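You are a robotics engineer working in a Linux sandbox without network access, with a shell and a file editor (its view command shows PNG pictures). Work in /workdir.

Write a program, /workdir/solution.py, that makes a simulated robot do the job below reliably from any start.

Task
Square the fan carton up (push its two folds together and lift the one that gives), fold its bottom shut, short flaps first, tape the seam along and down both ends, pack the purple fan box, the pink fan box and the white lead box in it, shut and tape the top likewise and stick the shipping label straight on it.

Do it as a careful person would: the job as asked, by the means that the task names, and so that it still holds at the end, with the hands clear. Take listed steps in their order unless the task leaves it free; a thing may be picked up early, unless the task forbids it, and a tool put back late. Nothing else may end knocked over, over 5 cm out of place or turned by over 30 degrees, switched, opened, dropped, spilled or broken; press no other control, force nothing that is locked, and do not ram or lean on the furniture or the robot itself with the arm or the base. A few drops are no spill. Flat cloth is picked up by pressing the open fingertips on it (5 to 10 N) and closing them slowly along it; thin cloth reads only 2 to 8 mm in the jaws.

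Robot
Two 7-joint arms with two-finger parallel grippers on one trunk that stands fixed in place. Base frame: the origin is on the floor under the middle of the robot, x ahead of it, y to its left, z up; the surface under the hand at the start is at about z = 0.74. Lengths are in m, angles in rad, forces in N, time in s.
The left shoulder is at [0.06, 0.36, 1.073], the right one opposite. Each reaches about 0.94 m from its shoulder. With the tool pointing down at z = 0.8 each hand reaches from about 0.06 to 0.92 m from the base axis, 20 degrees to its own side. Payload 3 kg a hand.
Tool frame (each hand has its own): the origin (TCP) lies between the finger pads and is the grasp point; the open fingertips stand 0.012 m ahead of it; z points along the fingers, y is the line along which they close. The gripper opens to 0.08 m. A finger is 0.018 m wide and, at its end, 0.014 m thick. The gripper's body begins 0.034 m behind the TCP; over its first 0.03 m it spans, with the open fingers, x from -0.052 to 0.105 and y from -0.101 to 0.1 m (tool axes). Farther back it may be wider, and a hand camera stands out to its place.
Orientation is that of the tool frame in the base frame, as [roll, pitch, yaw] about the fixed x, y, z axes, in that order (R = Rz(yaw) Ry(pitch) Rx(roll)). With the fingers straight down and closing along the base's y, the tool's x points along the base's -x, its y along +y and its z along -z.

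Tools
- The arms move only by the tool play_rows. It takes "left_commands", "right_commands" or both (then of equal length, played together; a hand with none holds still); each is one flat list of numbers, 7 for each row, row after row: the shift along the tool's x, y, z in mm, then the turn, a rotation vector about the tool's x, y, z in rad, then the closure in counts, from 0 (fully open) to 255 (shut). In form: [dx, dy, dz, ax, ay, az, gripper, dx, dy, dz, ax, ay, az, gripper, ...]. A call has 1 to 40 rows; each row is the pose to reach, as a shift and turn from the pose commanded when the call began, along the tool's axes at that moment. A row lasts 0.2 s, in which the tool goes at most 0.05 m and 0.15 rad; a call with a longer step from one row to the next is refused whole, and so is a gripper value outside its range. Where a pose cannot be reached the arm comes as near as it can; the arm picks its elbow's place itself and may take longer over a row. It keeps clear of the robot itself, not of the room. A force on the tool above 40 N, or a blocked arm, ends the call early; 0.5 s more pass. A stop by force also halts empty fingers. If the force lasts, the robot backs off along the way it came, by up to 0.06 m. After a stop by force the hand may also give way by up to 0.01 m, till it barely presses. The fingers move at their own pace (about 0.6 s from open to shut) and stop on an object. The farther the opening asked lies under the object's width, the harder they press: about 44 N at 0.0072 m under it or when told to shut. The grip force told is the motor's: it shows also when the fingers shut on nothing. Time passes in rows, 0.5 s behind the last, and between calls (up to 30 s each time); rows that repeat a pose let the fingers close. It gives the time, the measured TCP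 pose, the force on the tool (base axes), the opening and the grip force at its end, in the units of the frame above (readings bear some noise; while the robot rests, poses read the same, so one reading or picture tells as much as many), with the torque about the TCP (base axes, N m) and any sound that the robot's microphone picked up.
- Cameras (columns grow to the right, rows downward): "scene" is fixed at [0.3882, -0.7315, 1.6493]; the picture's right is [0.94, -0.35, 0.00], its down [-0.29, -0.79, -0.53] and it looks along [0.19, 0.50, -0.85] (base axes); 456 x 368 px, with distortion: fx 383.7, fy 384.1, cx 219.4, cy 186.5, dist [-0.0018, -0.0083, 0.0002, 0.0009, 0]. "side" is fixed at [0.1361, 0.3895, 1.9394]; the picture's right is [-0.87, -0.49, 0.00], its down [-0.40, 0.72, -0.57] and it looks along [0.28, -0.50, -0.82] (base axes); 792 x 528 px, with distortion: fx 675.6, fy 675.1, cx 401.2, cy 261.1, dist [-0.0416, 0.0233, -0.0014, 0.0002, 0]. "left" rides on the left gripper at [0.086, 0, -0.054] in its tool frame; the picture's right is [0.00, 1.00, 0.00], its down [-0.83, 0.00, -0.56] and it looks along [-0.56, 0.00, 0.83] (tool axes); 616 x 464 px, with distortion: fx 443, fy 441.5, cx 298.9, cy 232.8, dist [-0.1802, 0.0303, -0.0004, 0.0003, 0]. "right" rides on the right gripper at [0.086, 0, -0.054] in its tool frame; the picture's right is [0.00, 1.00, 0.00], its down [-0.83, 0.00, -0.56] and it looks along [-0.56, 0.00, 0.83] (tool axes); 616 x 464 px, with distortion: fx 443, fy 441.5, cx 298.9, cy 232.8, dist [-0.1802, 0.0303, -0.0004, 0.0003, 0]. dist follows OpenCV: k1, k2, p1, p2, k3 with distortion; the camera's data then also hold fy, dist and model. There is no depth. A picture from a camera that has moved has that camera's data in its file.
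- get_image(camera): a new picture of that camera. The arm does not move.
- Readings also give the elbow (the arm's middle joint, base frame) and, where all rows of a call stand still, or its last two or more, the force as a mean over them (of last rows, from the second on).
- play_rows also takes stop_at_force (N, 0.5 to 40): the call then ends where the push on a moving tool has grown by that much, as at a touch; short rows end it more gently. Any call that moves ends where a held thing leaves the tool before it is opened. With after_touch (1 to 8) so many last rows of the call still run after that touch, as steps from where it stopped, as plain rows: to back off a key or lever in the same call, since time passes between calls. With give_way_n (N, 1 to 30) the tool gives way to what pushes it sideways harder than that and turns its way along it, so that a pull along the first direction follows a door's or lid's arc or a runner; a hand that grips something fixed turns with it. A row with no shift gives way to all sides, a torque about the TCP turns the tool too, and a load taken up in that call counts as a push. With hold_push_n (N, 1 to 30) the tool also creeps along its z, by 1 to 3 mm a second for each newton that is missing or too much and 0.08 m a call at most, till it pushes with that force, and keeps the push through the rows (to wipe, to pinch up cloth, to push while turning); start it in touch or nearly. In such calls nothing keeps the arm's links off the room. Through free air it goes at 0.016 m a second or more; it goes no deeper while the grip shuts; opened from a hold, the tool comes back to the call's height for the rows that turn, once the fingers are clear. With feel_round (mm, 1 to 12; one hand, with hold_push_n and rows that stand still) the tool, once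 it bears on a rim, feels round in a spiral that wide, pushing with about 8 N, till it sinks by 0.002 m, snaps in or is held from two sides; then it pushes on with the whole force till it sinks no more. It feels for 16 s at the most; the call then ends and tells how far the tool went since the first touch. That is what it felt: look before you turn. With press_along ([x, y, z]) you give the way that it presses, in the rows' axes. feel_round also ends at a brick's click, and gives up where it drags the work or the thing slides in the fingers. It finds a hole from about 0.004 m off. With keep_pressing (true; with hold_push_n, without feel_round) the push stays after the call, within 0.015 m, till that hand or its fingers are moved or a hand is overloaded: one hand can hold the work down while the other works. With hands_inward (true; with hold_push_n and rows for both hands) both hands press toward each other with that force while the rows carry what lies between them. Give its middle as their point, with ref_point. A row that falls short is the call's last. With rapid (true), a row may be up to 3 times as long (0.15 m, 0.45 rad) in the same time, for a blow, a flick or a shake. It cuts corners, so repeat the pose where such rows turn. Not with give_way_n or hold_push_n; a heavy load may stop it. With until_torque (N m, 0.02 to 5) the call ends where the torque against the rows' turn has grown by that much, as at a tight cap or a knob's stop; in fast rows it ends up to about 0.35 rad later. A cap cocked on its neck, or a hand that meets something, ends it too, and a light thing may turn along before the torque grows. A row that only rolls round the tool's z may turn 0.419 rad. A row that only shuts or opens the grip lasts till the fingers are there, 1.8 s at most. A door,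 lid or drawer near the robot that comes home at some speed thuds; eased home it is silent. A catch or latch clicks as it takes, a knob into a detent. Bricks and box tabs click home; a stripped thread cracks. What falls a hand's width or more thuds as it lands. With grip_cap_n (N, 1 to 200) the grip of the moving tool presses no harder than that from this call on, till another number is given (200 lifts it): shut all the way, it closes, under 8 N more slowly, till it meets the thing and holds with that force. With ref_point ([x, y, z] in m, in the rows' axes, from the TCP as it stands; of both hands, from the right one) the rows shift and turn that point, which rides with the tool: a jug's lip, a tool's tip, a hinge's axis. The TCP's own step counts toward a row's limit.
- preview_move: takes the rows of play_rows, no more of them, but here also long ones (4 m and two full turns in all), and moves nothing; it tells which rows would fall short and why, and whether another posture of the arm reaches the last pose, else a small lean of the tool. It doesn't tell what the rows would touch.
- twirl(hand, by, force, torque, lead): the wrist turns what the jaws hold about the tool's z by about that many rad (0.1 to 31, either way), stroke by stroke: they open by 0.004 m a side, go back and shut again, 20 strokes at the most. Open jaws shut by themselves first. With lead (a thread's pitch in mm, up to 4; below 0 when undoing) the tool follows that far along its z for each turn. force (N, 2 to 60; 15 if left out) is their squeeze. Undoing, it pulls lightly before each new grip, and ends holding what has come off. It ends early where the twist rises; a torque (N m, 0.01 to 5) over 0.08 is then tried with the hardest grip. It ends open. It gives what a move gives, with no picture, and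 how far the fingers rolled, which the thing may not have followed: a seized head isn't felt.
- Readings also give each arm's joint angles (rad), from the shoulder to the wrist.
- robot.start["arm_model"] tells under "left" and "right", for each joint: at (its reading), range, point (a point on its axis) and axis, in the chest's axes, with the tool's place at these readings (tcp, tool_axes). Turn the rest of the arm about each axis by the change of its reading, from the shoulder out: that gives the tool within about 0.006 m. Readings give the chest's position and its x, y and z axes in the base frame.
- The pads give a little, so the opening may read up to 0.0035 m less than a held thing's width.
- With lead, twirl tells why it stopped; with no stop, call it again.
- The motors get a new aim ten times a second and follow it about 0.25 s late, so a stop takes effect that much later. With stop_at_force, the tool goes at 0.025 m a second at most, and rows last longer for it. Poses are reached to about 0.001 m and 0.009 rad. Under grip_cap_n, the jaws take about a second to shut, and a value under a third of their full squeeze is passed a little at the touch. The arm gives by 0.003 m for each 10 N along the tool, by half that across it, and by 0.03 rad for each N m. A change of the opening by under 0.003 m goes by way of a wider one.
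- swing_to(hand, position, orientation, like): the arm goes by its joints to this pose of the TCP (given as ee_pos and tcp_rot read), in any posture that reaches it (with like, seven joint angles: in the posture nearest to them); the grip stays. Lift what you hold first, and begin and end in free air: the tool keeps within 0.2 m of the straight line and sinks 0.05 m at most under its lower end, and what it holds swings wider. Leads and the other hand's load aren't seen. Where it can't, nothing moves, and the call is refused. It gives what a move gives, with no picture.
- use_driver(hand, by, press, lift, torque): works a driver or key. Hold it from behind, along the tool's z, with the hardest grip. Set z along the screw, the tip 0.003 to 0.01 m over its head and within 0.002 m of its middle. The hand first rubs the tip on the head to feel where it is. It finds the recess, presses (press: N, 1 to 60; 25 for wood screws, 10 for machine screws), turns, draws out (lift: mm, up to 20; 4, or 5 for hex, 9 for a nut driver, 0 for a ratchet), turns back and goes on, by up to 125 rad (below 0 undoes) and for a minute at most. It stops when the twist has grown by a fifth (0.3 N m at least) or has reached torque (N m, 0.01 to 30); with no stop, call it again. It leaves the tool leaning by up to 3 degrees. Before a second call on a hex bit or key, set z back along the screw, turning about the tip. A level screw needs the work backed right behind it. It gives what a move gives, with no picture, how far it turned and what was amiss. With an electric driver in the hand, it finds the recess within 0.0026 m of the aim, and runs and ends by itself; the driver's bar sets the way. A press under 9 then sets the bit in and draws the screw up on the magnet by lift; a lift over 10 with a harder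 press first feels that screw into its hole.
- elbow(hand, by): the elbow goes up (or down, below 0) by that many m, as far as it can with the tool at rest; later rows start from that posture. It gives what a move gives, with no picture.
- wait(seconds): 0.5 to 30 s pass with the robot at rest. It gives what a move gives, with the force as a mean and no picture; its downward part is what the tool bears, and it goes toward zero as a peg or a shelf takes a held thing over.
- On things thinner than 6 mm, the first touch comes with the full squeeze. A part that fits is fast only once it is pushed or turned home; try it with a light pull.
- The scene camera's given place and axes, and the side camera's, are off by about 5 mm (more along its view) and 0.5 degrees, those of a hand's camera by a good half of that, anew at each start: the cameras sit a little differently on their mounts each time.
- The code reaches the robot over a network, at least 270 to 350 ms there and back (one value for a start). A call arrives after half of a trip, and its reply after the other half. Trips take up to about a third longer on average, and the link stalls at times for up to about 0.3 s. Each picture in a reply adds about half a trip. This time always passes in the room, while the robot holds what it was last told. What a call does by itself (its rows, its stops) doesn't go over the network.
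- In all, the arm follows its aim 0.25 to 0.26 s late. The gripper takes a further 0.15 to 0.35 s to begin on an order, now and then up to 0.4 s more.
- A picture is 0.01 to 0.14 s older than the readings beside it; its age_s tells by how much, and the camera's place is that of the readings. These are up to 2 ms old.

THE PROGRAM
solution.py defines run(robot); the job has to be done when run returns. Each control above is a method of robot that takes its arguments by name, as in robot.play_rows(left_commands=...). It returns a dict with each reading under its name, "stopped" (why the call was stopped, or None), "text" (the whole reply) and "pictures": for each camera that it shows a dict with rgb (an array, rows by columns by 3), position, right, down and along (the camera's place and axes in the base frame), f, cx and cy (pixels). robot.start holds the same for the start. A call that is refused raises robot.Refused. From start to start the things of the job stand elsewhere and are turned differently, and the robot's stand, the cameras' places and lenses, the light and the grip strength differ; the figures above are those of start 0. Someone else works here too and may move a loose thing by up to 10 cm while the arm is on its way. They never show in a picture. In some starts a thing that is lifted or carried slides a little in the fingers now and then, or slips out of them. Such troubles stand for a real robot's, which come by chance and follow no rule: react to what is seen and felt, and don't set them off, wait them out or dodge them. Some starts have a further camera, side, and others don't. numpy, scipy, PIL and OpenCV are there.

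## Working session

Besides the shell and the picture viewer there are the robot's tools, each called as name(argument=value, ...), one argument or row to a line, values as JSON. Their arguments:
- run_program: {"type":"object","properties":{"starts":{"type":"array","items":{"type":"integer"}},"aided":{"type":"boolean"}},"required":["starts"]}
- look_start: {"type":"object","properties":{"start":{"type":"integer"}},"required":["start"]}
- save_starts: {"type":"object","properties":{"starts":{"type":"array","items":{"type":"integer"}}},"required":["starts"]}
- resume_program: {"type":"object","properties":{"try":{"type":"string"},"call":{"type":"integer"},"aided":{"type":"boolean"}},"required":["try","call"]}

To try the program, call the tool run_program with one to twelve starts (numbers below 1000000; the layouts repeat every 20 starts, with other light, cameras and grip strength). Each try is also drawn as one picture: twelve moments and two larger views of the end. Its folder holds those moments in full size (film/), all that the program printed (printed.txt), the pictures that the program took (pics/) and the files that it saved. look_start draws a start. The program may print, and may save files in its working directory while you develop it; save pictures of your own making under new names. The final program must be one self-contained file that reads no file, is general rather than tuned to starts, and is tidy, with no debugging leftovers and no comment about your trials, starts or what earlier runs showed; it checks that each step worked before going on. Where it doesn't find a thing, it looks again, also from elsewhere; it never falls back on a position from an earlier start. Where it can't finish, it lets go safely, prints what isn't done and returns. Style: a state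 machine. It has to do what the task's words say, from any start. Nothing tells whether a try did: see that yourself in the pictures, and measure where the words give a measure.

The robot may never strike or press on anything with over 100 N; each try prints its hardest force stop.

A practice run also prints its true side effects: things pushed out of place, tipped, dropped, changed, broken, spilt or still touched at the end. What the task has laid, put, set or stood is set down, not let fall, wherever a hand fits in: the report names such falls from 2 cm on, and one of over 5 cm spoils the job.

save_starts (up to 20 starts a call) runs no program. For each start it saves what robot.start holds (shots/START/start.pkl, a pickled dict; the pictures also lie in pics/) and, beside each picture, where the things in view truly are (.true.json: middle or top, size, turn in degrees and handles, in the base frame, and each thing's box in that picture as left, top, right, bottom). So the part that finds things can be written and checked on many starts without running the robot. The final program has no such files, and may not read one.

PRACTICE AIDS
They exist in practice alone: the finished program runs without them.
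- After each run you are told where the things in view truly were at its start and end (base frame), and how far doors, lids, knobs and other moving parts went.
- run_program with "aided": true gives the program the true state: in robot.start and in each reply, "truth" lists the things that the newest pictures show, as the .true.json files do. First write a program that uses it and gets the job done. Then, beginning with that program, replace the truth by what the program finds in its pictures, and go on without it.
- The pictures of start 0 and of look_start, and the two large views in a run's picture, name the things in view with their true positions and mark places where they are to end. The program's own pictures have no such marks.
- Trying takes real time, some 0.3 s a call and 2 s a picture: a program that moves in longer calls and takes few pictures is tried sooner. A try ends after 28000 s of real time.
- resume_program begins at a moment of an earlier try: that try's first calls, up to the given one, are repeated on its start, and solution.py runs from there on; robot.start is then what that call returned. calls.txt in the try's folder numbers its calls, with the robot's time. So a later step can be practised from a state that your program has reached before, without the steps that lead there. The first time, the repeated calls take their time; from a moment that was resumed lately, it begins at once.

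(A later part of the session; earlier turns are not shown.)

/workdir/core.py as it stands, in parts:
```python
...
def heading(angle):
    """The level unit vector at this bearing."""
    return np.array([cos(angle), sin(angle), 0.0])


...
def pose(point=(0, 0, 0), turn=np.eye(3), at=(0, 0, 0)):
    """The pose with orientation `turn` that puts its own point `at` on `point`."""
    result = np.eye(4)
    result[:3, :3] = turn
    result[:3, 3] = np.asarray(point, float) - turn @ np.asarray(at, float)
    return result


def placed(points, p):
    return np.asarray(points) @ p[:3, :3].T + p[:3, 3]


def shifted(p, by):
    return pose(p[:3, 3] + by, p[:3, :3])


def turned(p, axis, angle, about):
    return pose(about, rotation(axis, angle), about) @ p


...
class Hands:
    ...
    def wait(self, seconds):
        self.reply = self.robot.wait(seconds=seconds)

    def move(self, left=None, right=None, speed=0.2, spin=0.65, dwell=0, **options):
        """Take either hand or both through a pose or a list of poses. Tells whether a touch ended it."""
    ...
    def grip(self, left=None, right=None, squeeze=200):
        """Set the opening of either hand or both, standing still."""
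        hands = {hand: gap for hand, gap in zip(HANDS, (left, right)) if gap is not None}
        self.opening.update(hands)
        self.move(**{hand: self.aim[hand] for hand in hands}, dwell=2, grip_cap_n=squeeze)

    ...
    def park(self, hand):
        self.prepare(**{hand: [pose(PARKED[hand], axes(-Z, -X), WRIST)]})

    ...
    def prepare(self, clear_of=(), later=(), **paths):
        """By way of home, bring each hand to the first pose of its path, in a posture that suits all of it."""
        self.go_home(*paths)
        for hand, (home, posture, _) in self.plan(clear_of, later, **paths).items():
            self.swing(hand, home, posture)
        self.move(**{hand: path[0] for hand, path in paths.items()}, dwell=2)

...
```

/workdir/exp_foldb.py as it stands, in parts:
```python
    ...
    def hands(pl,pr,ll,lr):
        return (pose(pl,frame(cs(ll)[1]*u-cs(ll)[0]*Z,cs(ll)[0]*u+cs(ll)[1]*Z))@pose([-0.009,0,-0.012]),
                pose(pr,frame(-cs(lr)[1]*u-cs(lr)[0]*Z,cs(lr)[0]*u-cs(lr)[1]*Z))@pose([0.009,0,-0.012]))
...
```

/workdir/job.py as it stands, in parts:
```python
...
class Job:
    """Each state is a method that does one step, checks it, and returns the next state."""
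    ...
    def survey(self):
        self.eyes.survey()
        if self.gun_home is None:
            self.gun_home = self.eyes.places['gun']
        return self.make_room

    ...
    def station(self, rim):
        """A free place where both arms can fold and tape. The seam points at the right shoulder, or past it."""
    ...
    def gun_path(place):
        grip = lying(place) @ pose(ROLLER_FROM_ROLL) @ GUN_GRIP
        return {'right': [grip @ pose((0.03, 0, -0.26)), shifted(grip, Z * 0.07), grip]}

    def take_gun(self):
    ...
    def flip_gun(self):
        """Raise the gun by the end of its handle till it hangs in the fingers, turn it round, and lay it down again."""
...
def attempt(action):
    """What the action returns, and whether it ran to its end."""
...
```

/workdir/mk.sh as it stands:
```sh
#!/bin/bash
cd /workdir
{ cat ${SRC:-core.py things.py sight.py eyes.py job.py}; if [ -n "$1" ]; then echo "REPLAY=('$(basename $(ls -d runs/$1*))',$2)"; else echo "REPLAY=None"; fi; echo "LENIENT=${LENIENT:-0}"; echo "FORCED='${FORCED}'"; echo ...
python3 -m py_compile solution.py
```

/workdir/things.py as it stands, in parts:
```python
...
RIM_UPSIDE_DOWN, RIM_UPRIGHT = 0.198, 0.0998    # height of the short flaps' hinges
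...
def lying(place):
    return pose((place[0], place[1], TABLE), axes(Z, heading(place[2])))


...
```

run_program(
  starts=[6,29,38,27,17,14],
  aided=true,
)

```text
start 6: the program ran to its end; ended at 323 s after 165 calls; force stops 0; side effects: none; picture: runs/053_start6/film.png
truly, at the start (base frame, m): fan carton middle [0.466, -0.114, 0.742], turned -80.0 degrees; purple fan box middle [0.504, 0.168, 0.778], turned -97.0 degrees; fan carton inside top [0.422, -0.122, 0.843], turned -80.0 degrees; pink fan box middle [0.569, 0.271, 0.778], turned 77.0 degrees; white lead box middle [0.448, 0.082, 0.76], turned -79.0 degrees; shipping label middle [0.679, 0.138, 0.815], turned -103.0 degrees; fan carton back top flap middle [0.601, -0.292, 0.753], turned to 0.0 degrees (shut 90.0, open 0.0); label feeder middle [0.704, 0.132, 0.777], turned -103.0 degrees; leaflet middle [0.853, -0.303, 0.873], turned -93.0 degrees; fan carton back wall middle [0.502, -0.31, 0.753], turned to 178.0 degrees (shut 90.0, open 0.0); fan carton front top flap middle [0.566, -0.096, 0.742], turned to 0.0 degrees (shut 90.0, open 0.0); fan carton left top flap middle [0.558, -0.077, 0.749], turned to 0.0 degrees (shut 90.0, open 0.0); new impeller middle [0.523, 0.465, 0.752], turned -90.0 degrees; fan carton left wall middle [0.462, -0.094, 0.749], turned to 2.0 degrees (shut 90.0, open 0.0); red scrap tray middle [0.648, 0.425, 0.755], turned -90.0 degrees; fan carton back bottom flap middle [0.402, -0.328, 0.753], turned to 0.0 degrees (shut 90.0, open 0.0)
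truly, at the end (base frame, m): fan carton middle [0.466, -0.114, 0.742], turned -80.0 degrees; purple fan box middle [0.504, 0.168, 0.778], turned -97.0 degrees; fan carton inside top [0.422, -0.122, 0.843], turned -80.0 degrees; pink fan box middle [0.569, 0.271, 0.778], turned 77.0 degrees; white lead box middle [0.448, 0.082, 0.76], turned -79.0 degrees; shipping label middle [0.679, 0.138, 0.815], turned -103.0 degrees; red tape gun middle [0.559, -0.524, 0.769], turned -4.0 degrees; fan carton right wall middle [0.505, -0.331, 0.745], turned to 2.0 degrees (shut 90.0, open 0.0); fan carton right bottom flap middle [0.409, -0.348, 0.745], turned to -0.0 degrees (shut 90.0, open 0.0); fan carton back wall middle [0.502, -0.31, 0.753], turned to 178.0 degrees (shut 90.0, open 0.0); fan carton back bottom flap middle [0.402, -0.328, 0.753], turned to 0.0 degrees (shut 90.0, open 0.0); fan carton right top flap middle [0.601, -0.313, 0.745], turned to -0.0 degrees (shut 90.0, open 0.0); fan carton back top flap middle [0.601, -0.292, 0.753], turned to 0.0 degrees (shut 90.0, open 0.0); leaflet middle [0.853, -0.303, 0.873], turned -93.0 degrees; new impeller middle [0.523, 0.465, 0.752], turned -90.0 degrees; red scrap tray middle [0.648, 0.425, 0.755], turned -90.0 degrees
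truly, parts that move: fan carton back top flap turns from 90 (shut) to 0 (open) degrees: 0 at the start, 0 to 0 on the way, 0 at the end; fan carton back wall turns from 90 (shut) to 0 (open) degrees: 178 at the start, 178 to 178 on the way, 178 at the end; fan carton front top flap turns from 90 (shut) to 0 (open) degrees: 0 at the start, 0 to 0 on the way, 0 at the end; fan carton left top flap turns from 90 (shut) to 0 (open) degrees: 0 at the start, 0 to 0 on the way, 0 at the end; fan carton left wall turns from 90 (shut) to 0 (open) degrees: 2 at the start, 2 to 2 on the way, 2 at the end; fan carton back bottom flap turns from 90 (shut) to 0 (open) degrees: 0 at the start, 0 to 0 on the way, 0 at the end; fan carton right wall turns from 90 (shut) to 0 (open) degrees: 2 at the start, 2 to 2 on the way, 2 at the end; fan carton right bottom flap turns from 90 (shut) to 0 (open) degrees: -0 at the start, -0 to -0 on the way, -0 at the end
#15 --- 0.75
#41    gun_attitude upright
#55 > [0.558, -0.525, 0.769] -4.0 0
#55 --- 1
#81    gun_attitude upright
#81 > [0.535, -0.532, 0.769] -7.0 0
#81 --- 0.55
#107    gun_attitude upright
#125 > [0.559, -0.525, 0.769] -4.0 0
#125 --- 0.9
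#151    gun_attitude upright
#165 > [0.559, -0.524, 0.769] -4.0 0

start 29: the program ran to its end; ended at 307 s after 151 calls; force stops 0; side effects: none; picture: runs/053_start29/film.png
truly, at the start (base frame, m): fan carton middle [0.487, -0.208, 0.742], turned -88.0 degrees; purple fan box middle [0.495, 0.035, 0.778], turned -87.0 degrees; fan carton inside top [0.442, -0.21, 0.843], turned -88.0 degrees; pink fan box middle [0.57, 0.172, 0.778], turned -108.0 degrees; white lead box middle [0.435, -0.042, 0.76], turned -85.0 degrees; shipping label middle [0.662, 0.004, 0.815], turned -89.0 degrees; label feeder middle [0.688, 0.005, 0.777], turned -89.0 degrees; fan carton back wall middle [0.494, -0.408, 0.753], turned to 178.0 degrees (shut 90.0, open 0.0); fan carton back bottom flap middle [0.393, -0.412, 0.753], turned to 0.0 degrees (shut 90.0, open 0.0); fan carton back top flap middle [0.595, -0.404, 0.753], turned to 0.0 degrees (shut 90.0, open 0.0); fan carton left wall middle [0.486, -0.188, 0.749], turned to 2.0 degrees (shut 90.0, open 0.0); red scrap tray middle [0.648, 0.325, 0.755], turned -90.0 degrees; fan carton front bottom flap middle [0.386, -0.212, 0.742], turned to 0.0 degrees (shut 90.0, open 0.0); fan carton left bottom flap middle [0.389, -0.192, 0.749], turned to 0.0 degrees (shut 90.0, open 0.0); fan carton front top flap middle [0.588, -0.205, 0.742], turned to 0.0 degrees (shut 90.0, open 0.0); fan carton left top flap middle [0.584, -0.185, 0.749], turned to 0.0 degrees (shut 90.0, open 0.0)
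truly, at the end (base frame, m): fan carton middle [0.487, -0.208, 0.742], turned -88.0 degrees; purple fan box middle [0.495, 0.035, 0.778], turned -87.0 degrees; fan carton inside top [0.442, -0.21, 0.843], turned -88.0 degrees; pink fan box middle [0.57, 0.172, 0.778], turned -108.0 degrees; white lead box middle [0.435, -0.042, 0.76], turned -85.0 degrees; shipping label middle [0.662, 0.004, 0.815], turned -89.0 degrees; new impeller middle [0.523, 0.365, 0.752], turned -90.0 degrees; broken impeller middle [0.443, 0.445, 0.752], turned -90.0 degrees; red scrap tray middle [0.648, 0.325, 0.755], turned -90.0 degrees
truly, parts that move: fan carton back wall turns from 90 (shut) to 0 (open) degrees: 178 at the start, 178 to 178 on the way, 178 at the end; fan carton back bottom flap turns from 90 (shut) to 0 (open) degrees: 0 at the start, 0 to 0 on the way, 0 at the end; fan carton back top flap turns from 90 (shut) to 0 (open) degrees: 0 at the start, 0 to 0 on the way, 0 at the end; fan carton left wall turns from 90 (shut) to 0 (open) degrees: 2 at the start, 2 to 2 on the way, 2 at the end; fan carton front bottom flap turns from 90 (shut) to 0 (open) degrees: 0 at the start, 0 to 0 on the way, 0 at the end; fan carton left bottom flap turns from 90 (shut) to 0 (open) degrees: 0 at the start, 0 to 0 on the way, 0 at the end; fan carton front top flap turns from 90 (shut) to 0 (open) degrees: 0 at the start, 0 to 0 on the way, 0 at the end; fan carton left top flap turns from 90 (shut) to 0 (open) degrees: 0 at the start, 0 to 0 on the way, 0 at the end
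#15 --- 0.75
#41    gun_attitude upright
#55 > [0.603, -0.701, 0.769] -3.0 0
#55 --- 1
#81    gun_attitude upright
#81 > [0.58, -0.712, 0.769] -6.0 0
#81 --- 0.55
#107    gun_attitude upright
#125 > [0.603, -0.7, 0.769] -3.0 0
#125 --- 0.9
#151    gun_attitude upright
#151 > [0.58, -0.704, 0.769] -3.0 0

start 38: the program ran to its end; ended at 318 s after 158 calls; force stops 0; side effects: none; picture: runs/053_start38/film.png
truly, at the start (base frame, m): fan carton middle [0.609, -0.168, 0.742], turned -99.0 degrees; purple fan box middle [0.529, 0.094, 0.778], turned -85.0 degrees; fan carton inside top [0.565, -0.161, 0.843], turned -99.0 degrees; pink fan box middle [0.525, 0.248, 0.778], turned 111.0 degrees; white lead box middle [0.631, 0.012, 0.76], turned -84.0 degrees; shipping label middle [0.759, 0.039, 0.815], turned -107.0 degrees; fan carton back wall middle [0.579, -0.365, 0.753], turned to 178.0 degrees (shut 90.0, open 0.0); fan carton right wall middle [0.576, -0.385, 0.745], turned to 2.0 degrees (shut 90.0, open 0.0); fan carton back bottom flap middle [0.478, -0.35, 0.753], turned to 0.0 degrees (shut 90.0, open 0.0); fan carton back top flap middle [0.679, -0.381, 0.753], turned to 0.0 degrees (shut 90.0, open 0.0); fan carton right bottom flap middle [0.479, -0.37, 0.745], turned to -0.0 degrees (shut 90.0, open 0.0); fan carton right top flap middle [0.672, -0.4, 0.745], turned to -0.0 degrees (shut 90.0, open 0.0); fan carton left wall middle [0.612, -0.148, 0.749], turned to 2.0 degrees (shut 90.0, open 0.0); fan carton front bottom flap middle [0.509, -0.152, 0.742], turned to 0.0 degrees (shut 90.0, open 0.0); fan carton front top flap middle [0.709, -0.183, 0.742], turned to 0.0 degrees (shut 90.0, open 0.0); fan carton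 left bottom flap middle [0.516, -0.133, 0.749], turned to 0.0 degrees (shut 90.0, open 0.0)
truly, at the end (base frame, m): fan carton middle [0.609, -0.168, 0.742], turned -99.0 degrees; purple fan box middle [0.529, 0.094, 0.778], turned -85.0 degrees; fan carton inside top [0.565, -0.161, 0.843], turned -99.0 degrees; pink fan box middle [0.525, 0.248, 0.778], turned 111.0 degrees; white lead box middle [0.631, 0.012, 0.76], turned -84.0 degrees; shipping label middle [0.759, 0.039, 0.815], turned -107.0 degrees; red tape gun middle [0.704, -0.629, 0.769], turned 10.0 degrees; fan carton right top flap middle [0.672, -0.4, 0.745], turned to -0.0 degrees (shut 90.0, open 0.0); fan carton back top flap middle [0.679, -0.381, 0.753], turned to 0.0 degrees (shut 90.0, open 0.0); fan carton right wall middle [0.576, -0.385, 0.745], turned to 2.0 degrees (shut 90.0, open 0.0); fan carton back wall middle [0.579, -0.365, 0.753], turned to 178.0 degrees (shut 90.0, open 0.0); fan carton right bottom flap middle [0.479, -0.37, 0.745], turned to -0.0 degrees (shut 90.0, open 0.0); fan carton back bottom flap middle [0.478, -0.35, 0.753], turned to 0.0 degrees (shut 90.0, open 0.0); new impeller middle [0.573, 0.415, 0.752], turned -90.0 degrees; broken impeller middle [0.493, 0.495, 0.752], turned -90.0 degrees; leaflet middle [0.922, -0.298, 0.873], turned -88.0 degrees
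truly, parts that move: fan carton back wall turns from 90 (shut) to 0 (open) degrees: 178 at the start, 178 to 178 on the way, 178 at the end; fan carton right wall turns from 90 (shut) to 0 (open) degrees: 2 at the start, 2 to 2 on the way, 2 at the end; fan carton back bottom flap turns from 90 (shut) to 0 (open) degrees: 0 at the start, 0 to 0 on the way, 0 at the end; fan carton back top flap turns from 90 (shut) to 0 (open) degrees: 0 at the start, 0 to 0 on the way, 0 at the end; fan carton right bottom flap turns from 90 (shut) to 0 (open) degrees: -0 at the start, -0 to -0 on the way, -0 at the end; fan carton right top flap turns from 90 (shut) to 0 (open) degrees: -0 at the start, -0 to -0 on the way, -0 at the end; fan carton left wall turns from 90 (shut) to 0 (open) degrees: 2 at the start, 2 to 2 on the way, 2 at the end; fan carton front bottom flap turns from 90 (shut) to 0 (open) degrees: 0 at the start, 0 to 0 on the way, 0 at the end
#15 --- 0.75
#41    gun_attitude upright
#59 > [0.703, -0.629, 0.769] 10.0 0
#59 --- 1
#85    gun_attitude upright
#85 > [0.682, -0.642, 0.769] 9.0 0
#85 --- 0.55
#96   slipping failed: a move was cut short: stopped in row 7 (right hand): the held thing left the tool; the commanded pose is now the measured one
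#104    gun_attitude upright
#118 > [0.702, -0.629, 0.769] 10.0 0
#118 --- 0.9
#144    gun_attitude upright
#158 > [0.704, -0.629, 0.769] 10.0 0

start 27: the program ran to its end; ended at 277 s after 139 calls; force stops 0; side effects: none; picture: runs/053_start27/film.png
truly, at the start (base frame, m): fan carton middle [0.448, -0.07, 0.742], turned -90.0 degrees; purple fan box middle [0.385, 0.188, 0.778], turned -90.0 degrees; fan carton inside top [0.403, -0.07, 0.843], turned -90.0 degrees; pink fan box middle [0.343, 0.3, 0.778], turned -71.0 degrees; white lead box middle [0.398, 0.109, 0.76], turned -89.0 degrees; shipping label middle [0.568, 0.16, 0.815], turned -90.0 degrees; fan carton left top flap middle [0.545, -0.05, 0.749], turned to 0.0 degrees (shut 90.0, open 0.0); fan carton left wall middle [0.448, -0.05, 0.749], turned to 2.0 degrees (shut 90.0, open 0.0); fan carton front top flap middle [0.549, -0.07, 0.742], turned to 0.0 degrees (shut 90.0, open 0.0); fan carton back top flap middle [0.549, -0.27, 0.753], turned to 0.0 degrees (shut 90.0, open 0.0); fan carton back wall middle [0.448, -0.27, 0.753], turned to 178.0 degrees (shut 90.0, open 0.0); red scrap tray middle [0.548, 0.475, 0.755], turned -90.0 degrees; label feeder middle [0.594, 0.16, 0.777], turned -90.0 degrees; leaflet middle [0.787, -0.19, 0.873], turned -90.0 degrees; fan carton left bottom flap middle [0.351, -0.05, 0.749], turned to 0.0 degrees (shut 90.0, open 0.0); fan carton front bottom flap middle [0.347, -0.07, 0.742], turned to 0.0 degrees (shut 90.0, open 0.0)
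truly, at the end (base frame, m): fan carton middle [0.448, -0.07, 0.742], turned -90.0 degrees; purple fan box middle [0.385, 0.188, 0.778], turned -90.0 degrees; fan carton inside top [0.403, -0.07, 0.843], turned -90.0 degrees; pink fan box middle [0.343, 0.3, 0.778], turned -71.0 degrees; white lead box middle [0.398, 0.109, 0.76], turned -89.0 degrees; shipping label middle [0.568, 0.16, 0.815], turned -90.0 degrees; red tape gun middle [0.456, -0.513, 0.769], turned 11.0 degrees; fan carton right wall middle [0.448, -0.29, 0.745], turned to 2.0 degrees (shut 90.0, open 0.0); fan carton back wall middle [0.448, -0.27, 0.753], turned to 178.0 degrees (shut 90.0, open 0.0); fan carton right top flap middle [0.545, -0.29, 0.745], turned to -0.0 degrees (shut 90.0, open 0.0); fan carton back bottom flap middle [0.347, -0.27, 0.753], turned to 0.0 degrees (shut 90.0, open 0.0); fan carton back top flap middle [0.549, -0.27, 0.753], turned to 0.0 degrees (shut 90.0, open 0.0); label feeder middle [0.594, 0.16, 0.777], turned -90.0 degrees; red scrap tray middle [0.548, 0.475, 0.755], turned -90.0 degrees; new impeller middle [0.423, 0.515, 0.752], turned -90.0 degrees
truly, parts that move: fan carton left top flap turns from 90 (shut) to 0 (open) degrees: 0 at the start, 0 to 0 on the way, 0 at the end; fan carton left wall turns from 90 (shut) to 0 (open) degrees: 2 at the start, 2 to 2 on the way, 2 at the end; fan carton front top flap turns from 90 (shut) to 0 (open) degrees: 0 at the start, 0 to 0 on the way, 0 at the end; fan carton back top flap turns from 90 (shut) to 0 (open) degrees: 0 at the start, 0 to 0 on the way, 0 at the end; fan carton back wall turns from 90 (shut) to 0 (open) degrees: 178 at the start, 178 to 178 on the way, 178 at the end; fan carton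 left bottom flap turns from 90 (shut) to 0 (open) degrees: 0 at the start, 0 to 0 on the way, 0 at the end; fan carton front bottom flap turns from 90 (shut) to 0 (open) degrees: 0 at the start, 0 to 0 on the way, 0 at the end; fan carton back bottom flap turns from 90 (shut) to 0 (open) degrees: 0 at the start, 0 to 0 on the way, 0 at the end
#15 --- 0.75
#41    gun_attitude upright
#55 > [0.456, -0.514, 0.769] 11.0 0
#55 --- 1
#81    gun_attitude upright
#81 > [0.436, -0.52, 0.769] 9.0 0
#81 --- 0.55
#91   slipping failed: a move was cut short: stopped in row 7 (right hand): the held thing left the tool; the commanded pose is now the measured one
#99    gun_attitude upright
#99 > [0.432, -0.524, 0.769] 7.0 0
#99 --- 0.9
#125    gun_attitude upright
#139 > [0.456, -0.513, 0.769] 11.0 0

start 17: the program ran to its end; ended at 345 s after 165 calls; force stops 0; side effects: none; picture: runs/053_start17/film.png
truly, at the start (base frame, m): fan carton middle [0.695, -0.16, 0.742], turned -83.0 degrees; purple fan box middle [0.652, 0.084, 0.778], turned -91.0 degrees; fan carton inside top [0.651, -0.165, 0.843], turned -83.0 degrees; pink fan box middle [0.638, 0.204, 0.778], turned 79.0 degrees; white lead box middle [0.663, 0.016, 0.76], turned -89.0 degrees; shipping label middle [0.828, 0.038, 0.815], turned -94.0 degrees; fan carton left bottom flap middle [0.596, -0.152, 0.749], turned to 0.0 degrees (shut 90.0, open 0.0); fan carton front bottom flap middle [0.594, -0.172, 0.742], turned to 0.0 degrees (shut 90.0, open 0.0); fan carton left wall middle [0.692, -0.14, 0.749], turned to 2.0 degrees (shut 90.0, open 0.0); fan carton back bottom flap middle [0.62, -0.371, 0.753], turned to 0.0 degrees (shut 90.0, open 0.0); fan carton back wall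 middle [0.72, -0.358, 0.753], turned to 178.0 degrees (shut 90.0, open 0.0); fan carton left top flap middle [0.789, -0.127, 0.749], turned to 0.0 degrees (shut 90.0, open 0.0); fan carton front top flap middle [0.795, -0.147, 0.742], turned to 0.0 degrees (shut 90.0, open 0.0); fan carton back top flap middle [0.821, -0.345, 0.753], turned to 0.0 degrees (shut 90.0, open 0.0); new impeller middle [0.673, 0.415, 0.752], turned -90.0 degrees; red scrap tray middle [0.798, 0.375, 0.755], turned -90.0 degrees
truly, at the end (base frame, m): fan carton middle [0.695, -0.16, 0.742], turned -83.0 degrees; purple fan box middle [0.652, 0.084, 0.778], turned -91.0 degrees; fan carton inside top [0.651, -0.165, 0.843], turned -83.0 degrees; pink fan box middle [0.638, 0.204, 0.778], turned 79.0 degrees; white lead box middle [0.663, 0.016, 0.76], turned -89.0 degrees; shipping label middle [0.828, 0.038, 0.815], turned -94.0 degrees; red tape gun middle [0.761, -0.609, 0.769], turned 4.0 degrees; fan carton right wall middle [0.723, -0.378, 0.745], turned to 2.0 degrees (shut 90.0, open 0.0); fan carton back wall middle [0.72, -0.358, 0.753], turned to 178.0 degrees (shut 90.0, open 0.0); fan carton back bottom flap middle [0.62, -0.371, 0.753], turned to 0.0 degrees (shut 90.0, open 0.0); fan carton right top flap middle [0.819, -0.365, 0.745], turned to -0.0 degrees (shut 90.0, open 0.0); fan carton back top flap middle [0.821, -0.345, 0.753], turned to 0.0 degrees (shut 90.0, open 0.0); broken impeller middle [0.593, 0.495, 0.752], turned -90.0 degrees; new impeller middle [0.673, 0.415, 0.752], turned -90.0 degrees
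truly, parts that move: fan carton left bottom flap turns from 90 (shut) to 0 (open) degrees: 0 at the start, 0 to 0 on the way, 0 at the end; fan carton front bottom flap turns from 90 (shut) to 0 (open) degrees: 0 at the start, 0 to 0 on the way, 0 at the end; fan carton left wall turns from 90 (shut) to 0 (open) degrees: 2 at the start, 2 to 2 on the way, 2 at the end; fan carton back bottom flap turns from 90 (shut) to 0 (open) degrees: 0 at the start, 0 to 0 on the way, 0 at the end; fan carton back wall turns from 90 (shut) to 0 (open) degrees: 178 at the start, 178 to 178 on the way, 178 at the end; fan carton left top flap turns from 90 (shut) to 0 (open) degrees: 0 at the start, 0 to 0 on the way, 0 at the end; fan carton front top flap turns from 90 (shut) to 0 (open) degrees: 0 at the start, 0 to 0 on the way, 0 at the end; fan carton back top flap turns from 90 (shut) to 0 (open) degrees: 0 at the start, 0 to 0 on the way, 0 at the end
#15 --- 0.75
#31   slipping failed: a move was cut short: stopped in row 3 (right hand): the held thing left the tool; the commanded pose is now the measured one
#39    gun_attitude upright
#57 > [0.761, -0.61, 0.769] 4.0 0
#57 --- 1
#83    gun_attitude upright
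#83 > [0.738, -0.619, 0.769] 2.0 0
#83 --- 0.55
#109    gun_attitude upright
#127 > [0.762, -0.609, 0.769] 4.0 0
#127 --- 0.9
#143   slipping failed: a move was cut short: stopped in row 3 (right hand): the held thing left the tool; the commanded pose is now the measured one
#151    gun_attitude upright
#165 > [0.761, -0.609, 0.769] 4.0 0

start 14: the program ran to its end; ended at 318 s after 161 calls; force stops 0; side effects: none; picture: runs/053_start14/film.png
truly, at the start (base frame, m): fan carton middle [0.398, -0.17, 0.742], turned -90.0 degrees; purple fan box middle [0.335, 0.088, 0.778], turned -90.0 degrees; fan carton inside top [0.353, -0.17, 0.843], turned -90.0 degrees; pink fan box middle [0.308, 0.227, 0.778], turned 166.0 degrees; white lead box middle [0.348, 0.009, 0.76], turned -89.0 degrees; shipping label middle [0.518, 0.06, 0.815], turned -90.0 degrees; label feeder middle [0.544, 0.06, 0.777], turned -90.0 degrees; leaflet middle [0.737, -0.29, 0.873], turned -90.0 degrees; red scrap tray middle [0.498, 0.375, 0.755], turned -90.0 degrees; leaflet middle [0.717, 0.54, 0.873], turned -90.0 degrees; fan carton back top flap middle [0.499, -0.37, 0.753], turned to 0.0 degrees (shut 90.0, open 0.0); fan carton front top flap middle [0.499, -0.17, 0.742], turned to 0.0 degrees (shut 90.0, open 0.0); fan carton left top flap middle [0.495, -0.15, 0.749], turned to 0.0 degrees (shut 90.0, open 0.0); fan carton back wall middle [0.398, -0.37, 0.753], turned to 178.0 degrees (shut 90.0, open 0.0)
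truly, at the end (base frame, m): fan carton middle [0.398, -0.17, 0.742], turned -90.0 degrees; purple fan box middle [0.335, 0.088, 0.778], turned -90.0 degrees; fan carton inside top [0.353, -0.17, 0.843], turned -90.0 degrees; pink fan box middle [0.308, 0.227, 0.778], turned 166.0 degrees; white lead box middle [0.348, 0.009, 0.76], turned -89.0 degrees; shipping label middle [0.518, 0.06, 0.815], turned -90.0 degrees; red tape gun middle [0.406, -0.61, 0.769], turned 11.0 degrees; fan carton right wall middle [0.398, -0.39, 0.745], turned to 2.0 degrees (shut 90.0, open 0.0); fan carton right bottom flap middle [0.3, -0.39, 0.745], turned to -0.0 degrees (shut 90.0, open 0.0); fan carton back wall middle [0.398, -0.37, 0.753], turned to 178.0 degrees (shut 90.0, open 0.0); fan carton right top flap middle [0.495, -0.39, 0.745], turned to -0.0 degrees (shut 90.0, open 0.0); fan carton back bottom flap middle [0.297, -0.37, 0.753], turned to 0.0 degrees (shut 90.0, open 0.0); fan carton back top flap middle [0.499, -0.37, 0.753], turned to 0.0 degrees (shut 90.0, open 0.0); red scrap tray middle [0.498, 0.375, 0.755], turned -90.0 degrees; new impeller middle [0.373, 0.415, 0.752], turned -90.0 degrees; label feeder middle [0.544, 0.06, 0.777], turned -90.0 degrees
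truly, parts that move: fan carton back top flap turns from 90 (shut) to 0 (open) degrees: 0 at the start, 0 to 0 on the way, 0 at the end; fan carton front top flap turns from 90 (shut) to 0 (open) degrees: 0 at the start, 0 to 0 on the way, 0 at the end; fan carton left top flap turns from 90 (shut) to 0 (open) degrees: 0 at the start, 0 to 0 on the way, 0 at the end; fan carton back wall turns from 90 (shut) to 0 (open) degrees: 178 at the start, 178 to 178 on the way, 178 at the end; fan carton back bottom flap turns from 90 (shut) to 0 (open) degrees: 0 at the start, 0 to 0 on the way, 0 at the end; fan carton right bottom flap turns from 90 (shut) to 0 (open) degrees: -0 at the start, -0 to -0 on the way, -0 at the end; fan carton right top flap turns from 90 (shut) to 0 (open) degrees: -0 at the start, -0 to -0 on the way, -0 at the end; fan carton right wall turns from 90 (shut) to 0 (open) degrees: 2 at the start, 2 to 2 on the way, 2 at the end
#15 --- 0.75
#41    gun_attitude upright
#55 > [0.406, -0.61, 0.769] 11.0 0
#55 --- 1
#81    gun_attitude upright
#81 > [0.387, -0.621, 0.769] 11.0 0
#81 --- 0.55
#107    gun_attitude upright
#121 > [0.406, -0.609, 0.769] 10.0 0
#121 --- 0.9
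#147    gun_attitude upright
#161 > [0.406, -0.61, 0.769] 11.0 0
```

```bash
cd /workdir && cat > exp_drop.py <<'EOF'
def experiment(robot):
    job=Job(robot); hands=job.hands; job.survey(); job.carton=job.station(RIM_UPRIGHT); hands.park('left')
    def overturn():
        g=job.eyes.places['gun']; job.eyes.places['handle']=np.array([*placed((-.125,-.027,0),lying(g))[:2],g[2]]); job.flip_gun()
    def rolled(angle):
        def rolling():
            job.take_gun(); _,above,grip=job.gun_path(job.gun_home)['right']; along=heading(job.gun_home[2])
            p=turned(shifted(grip,Z*.085+heading(job.gun_home[2]+90)*.03),along,angle,grip[:3,3]+Z*.085)
            hands.prepare(right=[shifted(p,Z*.08),p,p@pose(-Z*.07)]); hands.move(right=p,speed=.08); job.put_down=None
            hands.grip(right=.06); hands.move(right=p@pose(-Z*.07),speed=.06); hands.wait(1)
        return rolling
    for make in (overturn,rolled(62),rolled(50)):
        print('---',make.__name__); attempt(make); attempt(job.let_go)
        for _ in range(4):
            r,ok=attempt(job.recover_gun); t=robot.truth.get('red tape gun',{}); print('>',t.get('centre'),t.get('yaw'),t.get('tilt'))
            if not ok: attempt(job.let_go)
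            if r==job.check_tape: break
        else: break
EOF
EXP=exp_drop.py ./mk.sh
```

```text
(no output)
```

run_program(
  starts=[6,9,17,14],
  aided=true,
)

```text
start 6: the program ran to its end; ended at 262 s after 114 calls; force stops 1, the hardest at 53 N; side effects: none; picture: runs/054_start6/film.png
truly, at the start (base frame, m): fan carton middle [0.466, -0.114, 0.742], turned -80.0 degrees; purple fan box middle [0.504, 0.168, 0.778], turned -97.0 degrees; fan carton inside top [0.422, -0.122, 0.843], turned -80.0 degrees; pink fan box middle [0.569, 0.271, 0.778], turned 77.0 degrees; white lead box middle [0.448, 0.082, 0.76], turned -79.0 degrees; shipping label middle [0.679, 0.138, 0.815], turned -103.0 degrees; fan carton back top flap middle [0.601, -0.292, 0.753], turned to 0.0 degrees (shut 90.0, open 0.0); label feeder middle [0.704, 0.132, 0.777], turned -103.0 degrees; leaflet middle [0.853, -0.303, 0.873], turned -93.0 degrees; fan carton back wall middle [0.502, -0.31, 0.753], turned to 178.0 degrees (shut 90.0, open 0.0); fan carton front top flap middle [0.566, -0.096, 0.742], turned to 0.0 degrees (shut 90.0, open 0.0); fan carton left top flap middle [0.558, -0.077, 0.749], turned to 0.0 degrees (shut 90.0, open 0.0); new impeller middle [0.523, 0.465, 0.752], turned -90.0 degrees; fan carton left wall middle [0.462, -0.094, 0.749], turned to 2.0 degrees (shut 90.0, open 0.0); red scrap tray middle [0.648, 0.425, 0.755], turned -90.0 degrees; fan carton back bottom flap middle [0.402, -0.328, 0.753], turned to 0.0 degrees (shut 90.0, open 0.0)
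truly, at the end (base frame, m): fan carton middle [0.467, -0.114, 0.746], turned -80.0 degrees; purple fan box middle [0.504, 0.168, 0.778], turned -97.0 degrees; fan carton inside top [0.424, -0.125, 0.848], turned -80.0 degrees; pink fan box middle [0.569, 0.271, 0.778], turned 77.0 degrees; white lead box middle [0.448, 0.082, 0.76], turned -79.0 degrees; shipping label middle [0.679, 0.138, 0.815], turned -103.0 degrees; new impeller middle [0.523, 0.465, 0.752], turned -90.0 degrees; red tape gun middle [0.548, -0.419, 0.773], turned -25.0 degrees; red scrap tray middle [0.648, 0.425, 0.755], turned -90.0 degrees; broken impeller middle [0.443, 0.545, 0.752], turned -90.0 degrees
truly, parts that move: fan carton back top flap turns from 90 (shut) to 0 (open) degrees: 0 at the start, 0 to 0.3 on the way, 0.3 at the end; fan carton back wall turns from 90 (shut) to 0 (open) degrees: 178 at the start, 178 to 178 on the way, 178 at the end; fan carton front top flap turns from 90 (shut) to 0 (open) degrees: 0 at the start, 0 to 0.1 on the way, 0.1 at the end; fan carton left top flap turns from 90 (shut) to 0 (open) degrees: 0 at the start, 0 to 0.2 on the way, 0.2 at the end; fan carton left wall turns from 90 (shut) to 0 (open) degrees: 2 at the start, 2 to 2 on the way, 2 at the end; fan carton back bottom flap turns from 90 (shut) to 0 (open) degrees: 0 at the start, 0 to 0.3 on the way, 0.3 at the end; fan carton right bottom flap turns from 90 (shut) to 0 (open) degrees: -0 at the start, -0 to -0 on the way, 0 at the end; fan carton right wall turns from 90 (shut) to 0 (open) degrees: 2 at the start, 2 to 2 on the way, 2 at the end
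#15 --- overturn
#40    gun_attitude overturned
#53   recover_gun failed: a move was cut short: stopped in row 27 (right hand): the force on the tool passed its limit at 53 N (the readings are from after the stop); the commanded pose is now the measured one
#53 > [0.597, -0.6, 0.862] -36.0 84
#61    gun_attitude upright
#77   recover_gun failed: not found: gun
#77 > [0.488, -0.521, 0.791] -35.0 90
#85    gun_attitude on edge
#90 > [0.548, -0.419, 0.773] -25.0 174
#94    gun_attitude upright
#110   recover_gun failed: not found: gun
#110 > [0.548, -0.419, 0.773] -25.0 174

start 9: the program ran to its end; ended at 324 s after 144 calls; force stops 1, the hardest at 40 N; side effects: none; picture: runs/054_start9/film.png
truly, at the start (base frame, m): fan carton middle [0.487, -0.208, 0.742], turned -88.0 degrees; purple fan box middle [0.495, 0.035, 0.778], turned -87.0 degrees; fan carton inside top [0.442, -0.21, 0.843], turned -88.0 degrees; pink fan box middle [0.57, 0.172, 0.778], turned -108.0 degrees; white lead box middle [0.435, -0.042, 0.76], turned -85.0 degrees; shipping label middle [0.662, 0.004, 0.815], turned -89.0 degrees; fan carton left wall middle [0.486, -0.188, 0.749], turned to 2.0 degrees (shut 90.0, open 0.0); fan carton left top flap middle [0.584, -0.185, 0.749], turned to 0.0 degrees (shut 90.0, open 0.0); fan carton front top flap middle [0.588, -0.205, 0.742], turned to 0.0 degrees (shut 90.0, open 0.0); fan carton left bottom flap middle [0.389, -0.192, 0.749], turned to 0.0 degrees (shut 90.0, open 0.0); fan carton back wall middle [0.494, -0.408, 0.753], turned to 178.0 degrees (shut 90.0, open 0.0); fan carton front bottom flap middle [0.386, -0.212, 0.742], turned to 0.0 degrees (shut 90.0, open 0.0); fan carton back top flap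 middle [0.595, -0.404, 0.753], turned to 0.0 degrees (shut 90.0, open 0.0); fan carton right wall middle [0.495, -0.428, 0.745], turned to 2.0 degrees (shut 90.0, open 0.0); fan carton back bottom flap middle [0.393, -0.412, 0.753], turned to 0.0 degrees (shut 90.0, open 0.0); fan carton right top flap middle [0.592, -0.425, 0.745], turned to -0.0 degrees (shut 90.0, open 0.0)
truly, at the end (base frame, m): fan carton middle [0.487, -0.208, 0.742], turned -88.0 degrees; purple fan box middle [0.495, 0.035, 0.778], turned -87.0 degrees; fan carton inside top [0.442, -0.21, 0.843], turned -88.0 degrees; pink fan box middle [0.57, 0.172, 0.778], turned -108.0 degrees; white lead box middle [0.435, -0.042, 0.76], turned -85.0 degrees; shipping label middle [0.662, 0.004, 0.815], turned -89.0 degrees; new impeller middle [0.523, 0.365, 0.752], turned -90.0 degrees; broken impeller middle [0.443, 0.445, 0.752], turned -90.0 degrees; red scrap tray middle [0.648, 0.325, 0.755], turned -90.0 degrees
truly, parts that move: fan carton left wall turns from 90 (shut) to 0 (open) degrees: 2 at the start, 2 to 2 on the way, 2 at the end; fan carton left top flap turns from 90 (shut) to 0 (open) degrees: 0 at the start, 0 to 0 on the way, 0 at the end; fan carton front top flap turns from 90 (shut) to 0 (open) degrees: 0 at the start, 0 to 0 on the way, 0 at the end; fan carton left bottom flap turns from 90 (shut) to 0 (open) degrees: 0 at the start, 0 to 0 on the way, 0 at the end; fan carton back wall turns from 90 (shut) to 0 (open) degrees: 178 at the start, 178 to 178 on the way, 178 at the end; fan carton front bottom flap turns from 90 (shut) to 0 (open) degrees: 0 at the start, 0 to 0 on the way, 0 at the end; fan carton back top flap turns from 90 (shut) to 0 (open) degrees: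 0 at the start, 0 to 0 on the way, 0 at the end; fan carton right wall turns from 90 (shut) to 0 (open) degrees: 2 at the start, 2 to 2 on the way, 2 at the end
#15 --- overturn
#28   overturn failed: a move was cut short: stopped in row 38 (right hand): the force on the tool passed its limit at 40 N (the readings are from after the stop); the commanded pose is now the measured one
#36    gun_attitude upright
#47   recover_gun failed: a move was cut short: out of reach
#47 > [0.553, -0.8, 0.848] -152.0 2
#50   let_go failed: a move was cut short: out of reach
#62   recover_gun failed: not found: gun
#62 > [0.413, -0.767, 1.286] -17.0 17
#80    gun_attitude upright
#80 > [0.603, -0.702, 0.769] -3.0 0
#80 --- rolling
#93   rolling failed: a move was cut short: stopped in row 13 (right hand): the arm was blocked; the commanded pose is now the measured one
#94   let_go failed: a move was cut short: stopped in row 1 (right hand): the arm was blocked (hand on something outside); the commanded pose is now the measured one
#95   recover_gun failed: a move was cut short: out of reach
#95 > [0.521, -0.324, 1.298] -2.0 62
#113    gun_attitude upright
#113 > [0.603, -0.702, 0.769] -3.0 0
#113 --- rolling
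#126   rolling failed: a move was cut short: stopped in row 13 (right hand): the arm was blocked; the commanded pose is now the measured one
#144    gun_attitude upright
#144 > [0.602, -0.702, 0.769] -3.0 0

start 17: the program ran to its end; ended at 199 s after 100 calls; force stops 0; side effects: pk gun on the floor; picture: runs/054_start17/film.png
truly, at the start (base frame, m): fan carton middle [0.695, -0.16, 0.742], turned -83.0 degrees; purple fan box middle [0.652, 0.084, 0.778], turned -91.0 degrees; fan carton inside top [0.651, -0.165, 0.843], turned -83.0 degrees; pink fan box middle [0.638, 0.204, 0.778], turned 79.0 degrees; white lead box middle [0.663, 0.016, 0.76], turned -89.0 degrees; shipping label middle [0.828, 0.038, 0.815], turned -94.0 degrees; fan carton left bottom flap middle [0.596, -0.152, 0.749], turned to 0.0 degrees (shut 90.0, open 0.0); fan carton front bottom flap middle [0.594, -0.172, 0.742], turned to 0.0 degrees (shut 90.0, open 0.0); fan carton left wall middle [0.692, -0.14, 0.749], turned to 2.0 degrees (shut 90.0, open 0.0); fan carton back bottom flap middle [0.62, -0.371, 0.753], turned to 0.0 degrees (shut 90.0, open 0.0); fan carton back wall middle [0.72, -0.358, 0.753], turned to 178.0 degrees (shut 90.0, open 0.0); fan carton left top flap middle [0.789, -0.127, 0.749], turned to 0.0 degrees (shut 90.0, open 0.0); fan carton front top flap middle [0.795, -0.147, 0.742], turned to 0.0 degrees (shut 90.0, open 0.0); fan carton back top flap middle [0.821, -0.345, 0.753], turned to 0.0 degrees (shut 90.0, open 0.0); new impeller middle [0.673, 0.415, 0.752], turned -90.0 degrees; red scrap tray middle [0.798, 0.375, 0.755], turned -90.0 degrees
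truly, at the end (base frame, m): fan carton middle [0.695, -0.16, 0.742], turned -83.0 degrees; purple fan box middle [0.652, 0.084, 0.778], turned -91.0 degrees; fan carton inside top [0.651, -0.165, 0.843], turned -83.0 degrees; pink fan box middle [0.638, 0.204, 0.778], turned 79.0 degrees; white lead box middle [0.663, 0.016, 0.76], turned -89.0 degrees; shipping label middle [0.828, 0.038, 0.815], turned -94.0 degrees
truly, parts that move: fan carton left bottom flap turns from 90 (shut) to 0 (open) degrees: 0 at the start, 0 to 0 on the way, 0 at the end; fan carton front bottom flap turns from 90 (shut) to 0 (open) degrees: 0 at the start, 0 to 0 on the way, 0 at the end; fan carton left wall turns from 90 (shut) to 0 (open) degrees: 2 at the start, 2 to 2 on the way, 2 at the end; fan carton back bottom flap turns from 90 (shut) to 0 (open) degrees: 0 at the start, 0 to 0 on the way, 0 at the end; fan carton back wall turns from 90 (shut) to 0 (open) degrees: 178 at the start, 178 to 178 on the way, 178 at the end; fan carton left top flap turns from 90 (shut) to 0 (open) degrees: 0 at the start, 0 to 0 on the way, 0 at the end; fan carton front top flap turns from 90 (shut) to 0 (open) degrees: 0 at the start, 0 to 0 on the way, 0 at the end; fan carton back top flap turns from 90 (shut) to 0 (open) degrees: 0 at the start, 0 to 0 on the way, 0 at the end
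#15 --- overturn
#48   recover_gun failed: not found: gun
#48 > [0.458, -0.774, 0.752] -166.0 27
#64   recover_gun failed: not found: gun
#64 > [0.458, -0.774, 0.752] -166.0 27
#80   recover_gun failed: not found: gun
#80 > [0.458, -0.774, 0.752] -166.0 27
#96   recover_gun failed: not found: gun
#96 > [0.458, -0.774, 0.752] -166.0 27

start 14: the program ran to its end; ended at 209 s after 97 calls; force stops 2, the hardest at 54 N; side effects: none; picture: runs/054_start14/film.png
truly, at the start (base frame, m): fan carton middle [0.398, -0.17, 0.742], turned -90.0 degrees; purple fan box middle [0.335, 0.088, 0.778], turned -90.0 degrees; fan carton inside top [0.353, -0.17, 0.843], turned -90.0 degrees; pink fan box middle [0.308, 0.227, 0.778], turned 166.0 degrees; white lead box middle [0.348, 0.009, 0.76], turned -89.0 degrees; shipping label middle [0.518, 0.06, 0.815], turned -90.0 degrees; label feeder middle [0.544, 0.06, 0.777], turned -90.0 degrees; leaflet middle [0.737, -0.29, 0.873], turned -90.0 degrees; red scrap tray middle [0.498, 0.375, 0.755], turned -90.0 degrees; leaflet middle [0.717, 0.54, 0.873], turned -90.0 degrees; fan carton back top flap middle [0.499, -0.37, 0.753], turned to 0.0 degrees (shut 90.0, open 0.0); fan carton front top flap middle [0.499, -0.17, 0.742], turned to 0.0 degrees (shut 90.0, open 0.0); fan carton left top flap middle [0.495, -0.15, 0.749], turned to 0.0 degrees (shut 90.0, open 0.0); fan carton back wall middle [0.398, -0.37, 0.753], turned to 178.0 degrees (shut 90.0, open 0.0)
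truly, at the end (base frame, m): fan carton middle [0.398, -0.17, 0.742], turned -90.0 degrees; purple fan box middle [0.335, 0.088, 0.778], turned -90.0 degrees; fan carton inside top [0.353, -0.17, 0.843], turned -90.0 degrees; pink fan box middle [0.308, 0.227, 0.778], turned 166.0 degrees; white lead box middle [0.348, 0.009, 0.76], turned -89.0 degrees; shipping label middle [0.518, 0.06, 0.815], turned -90.0 degrees; red scrap tray middle [0.498, 0.375, 0.755], turned -90.0 degrees; new impeller middle [0.373, 0.415, 0.752], turned -90.0 degrees; label feeder middle [0.544, 0.06, 0.777], turned -90.0 degrees
truly, parts that move: fan carton back top flap turns from 90 (shut) to 0 (open) degrees: 0 at the start, 0 to 0 on the way, 0 at the end; fan carton front top flap turns from 90 (shut) to 0 (open) degrees: 0 at the start, 0 to 0 on the way, 0 at the end; fan carton left top flap turns from 90 (shut) to 0 (open) degrees: 0 at the start, 0 to 0 on the way, 0 at the end; fan carton back wall turns from 90 (shut) to 0 (open) degrees: 178 at the start, 178 to 178 on the way, 178 at the end; fan carton back bottom flap turns from 90 (shut) to 0 (open) degrees: 0 at the start, 0 to 0 on the way, 0 at the end; fan carton right bottom flap turns from 90 (shut) to 0 (open) degrees: -0 at the start, -0 to -0 on the way, -0 at the end; fan carton right top flap turns from 90 (shut) to 0 (open) degrees: -0 at the start, -0 to -0 on the way, -0 at the end; fan carton right wall turns from 90 (shut) to 0 (open) degrees: 2 at the start, 2 to 2 on the way, 2 at the end
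#15 --- overturn
#28   overturn failed: a move was cut short: stopped in row 31 (right hand): the force on the tool passed its limit at 54 N (the readings are from after the stop); the commanded pose is now the measured one
#40    gun_attitude on edge
#45   recover_gun failed: a move was cut short: stopped in row 6 (right hand): the force on the tool passed its limit at 40 N (the readings are from after the stop); the commanded pose is now the measured one
#45 > [0.633, -0.806, 0.794] 176.0 122
#61   recover_gun failed: not found: gun
#61 > [0.633, -0.806, 0.794] 176.0 123
#77   recover_gun failed: not found: gun
#77 > [0.633, -0.806, 0.794] 176.0 123
#93   recover_gun failed: not found: gun
#93 > [0.633, -0.806, 0.794] 176.0 123
```

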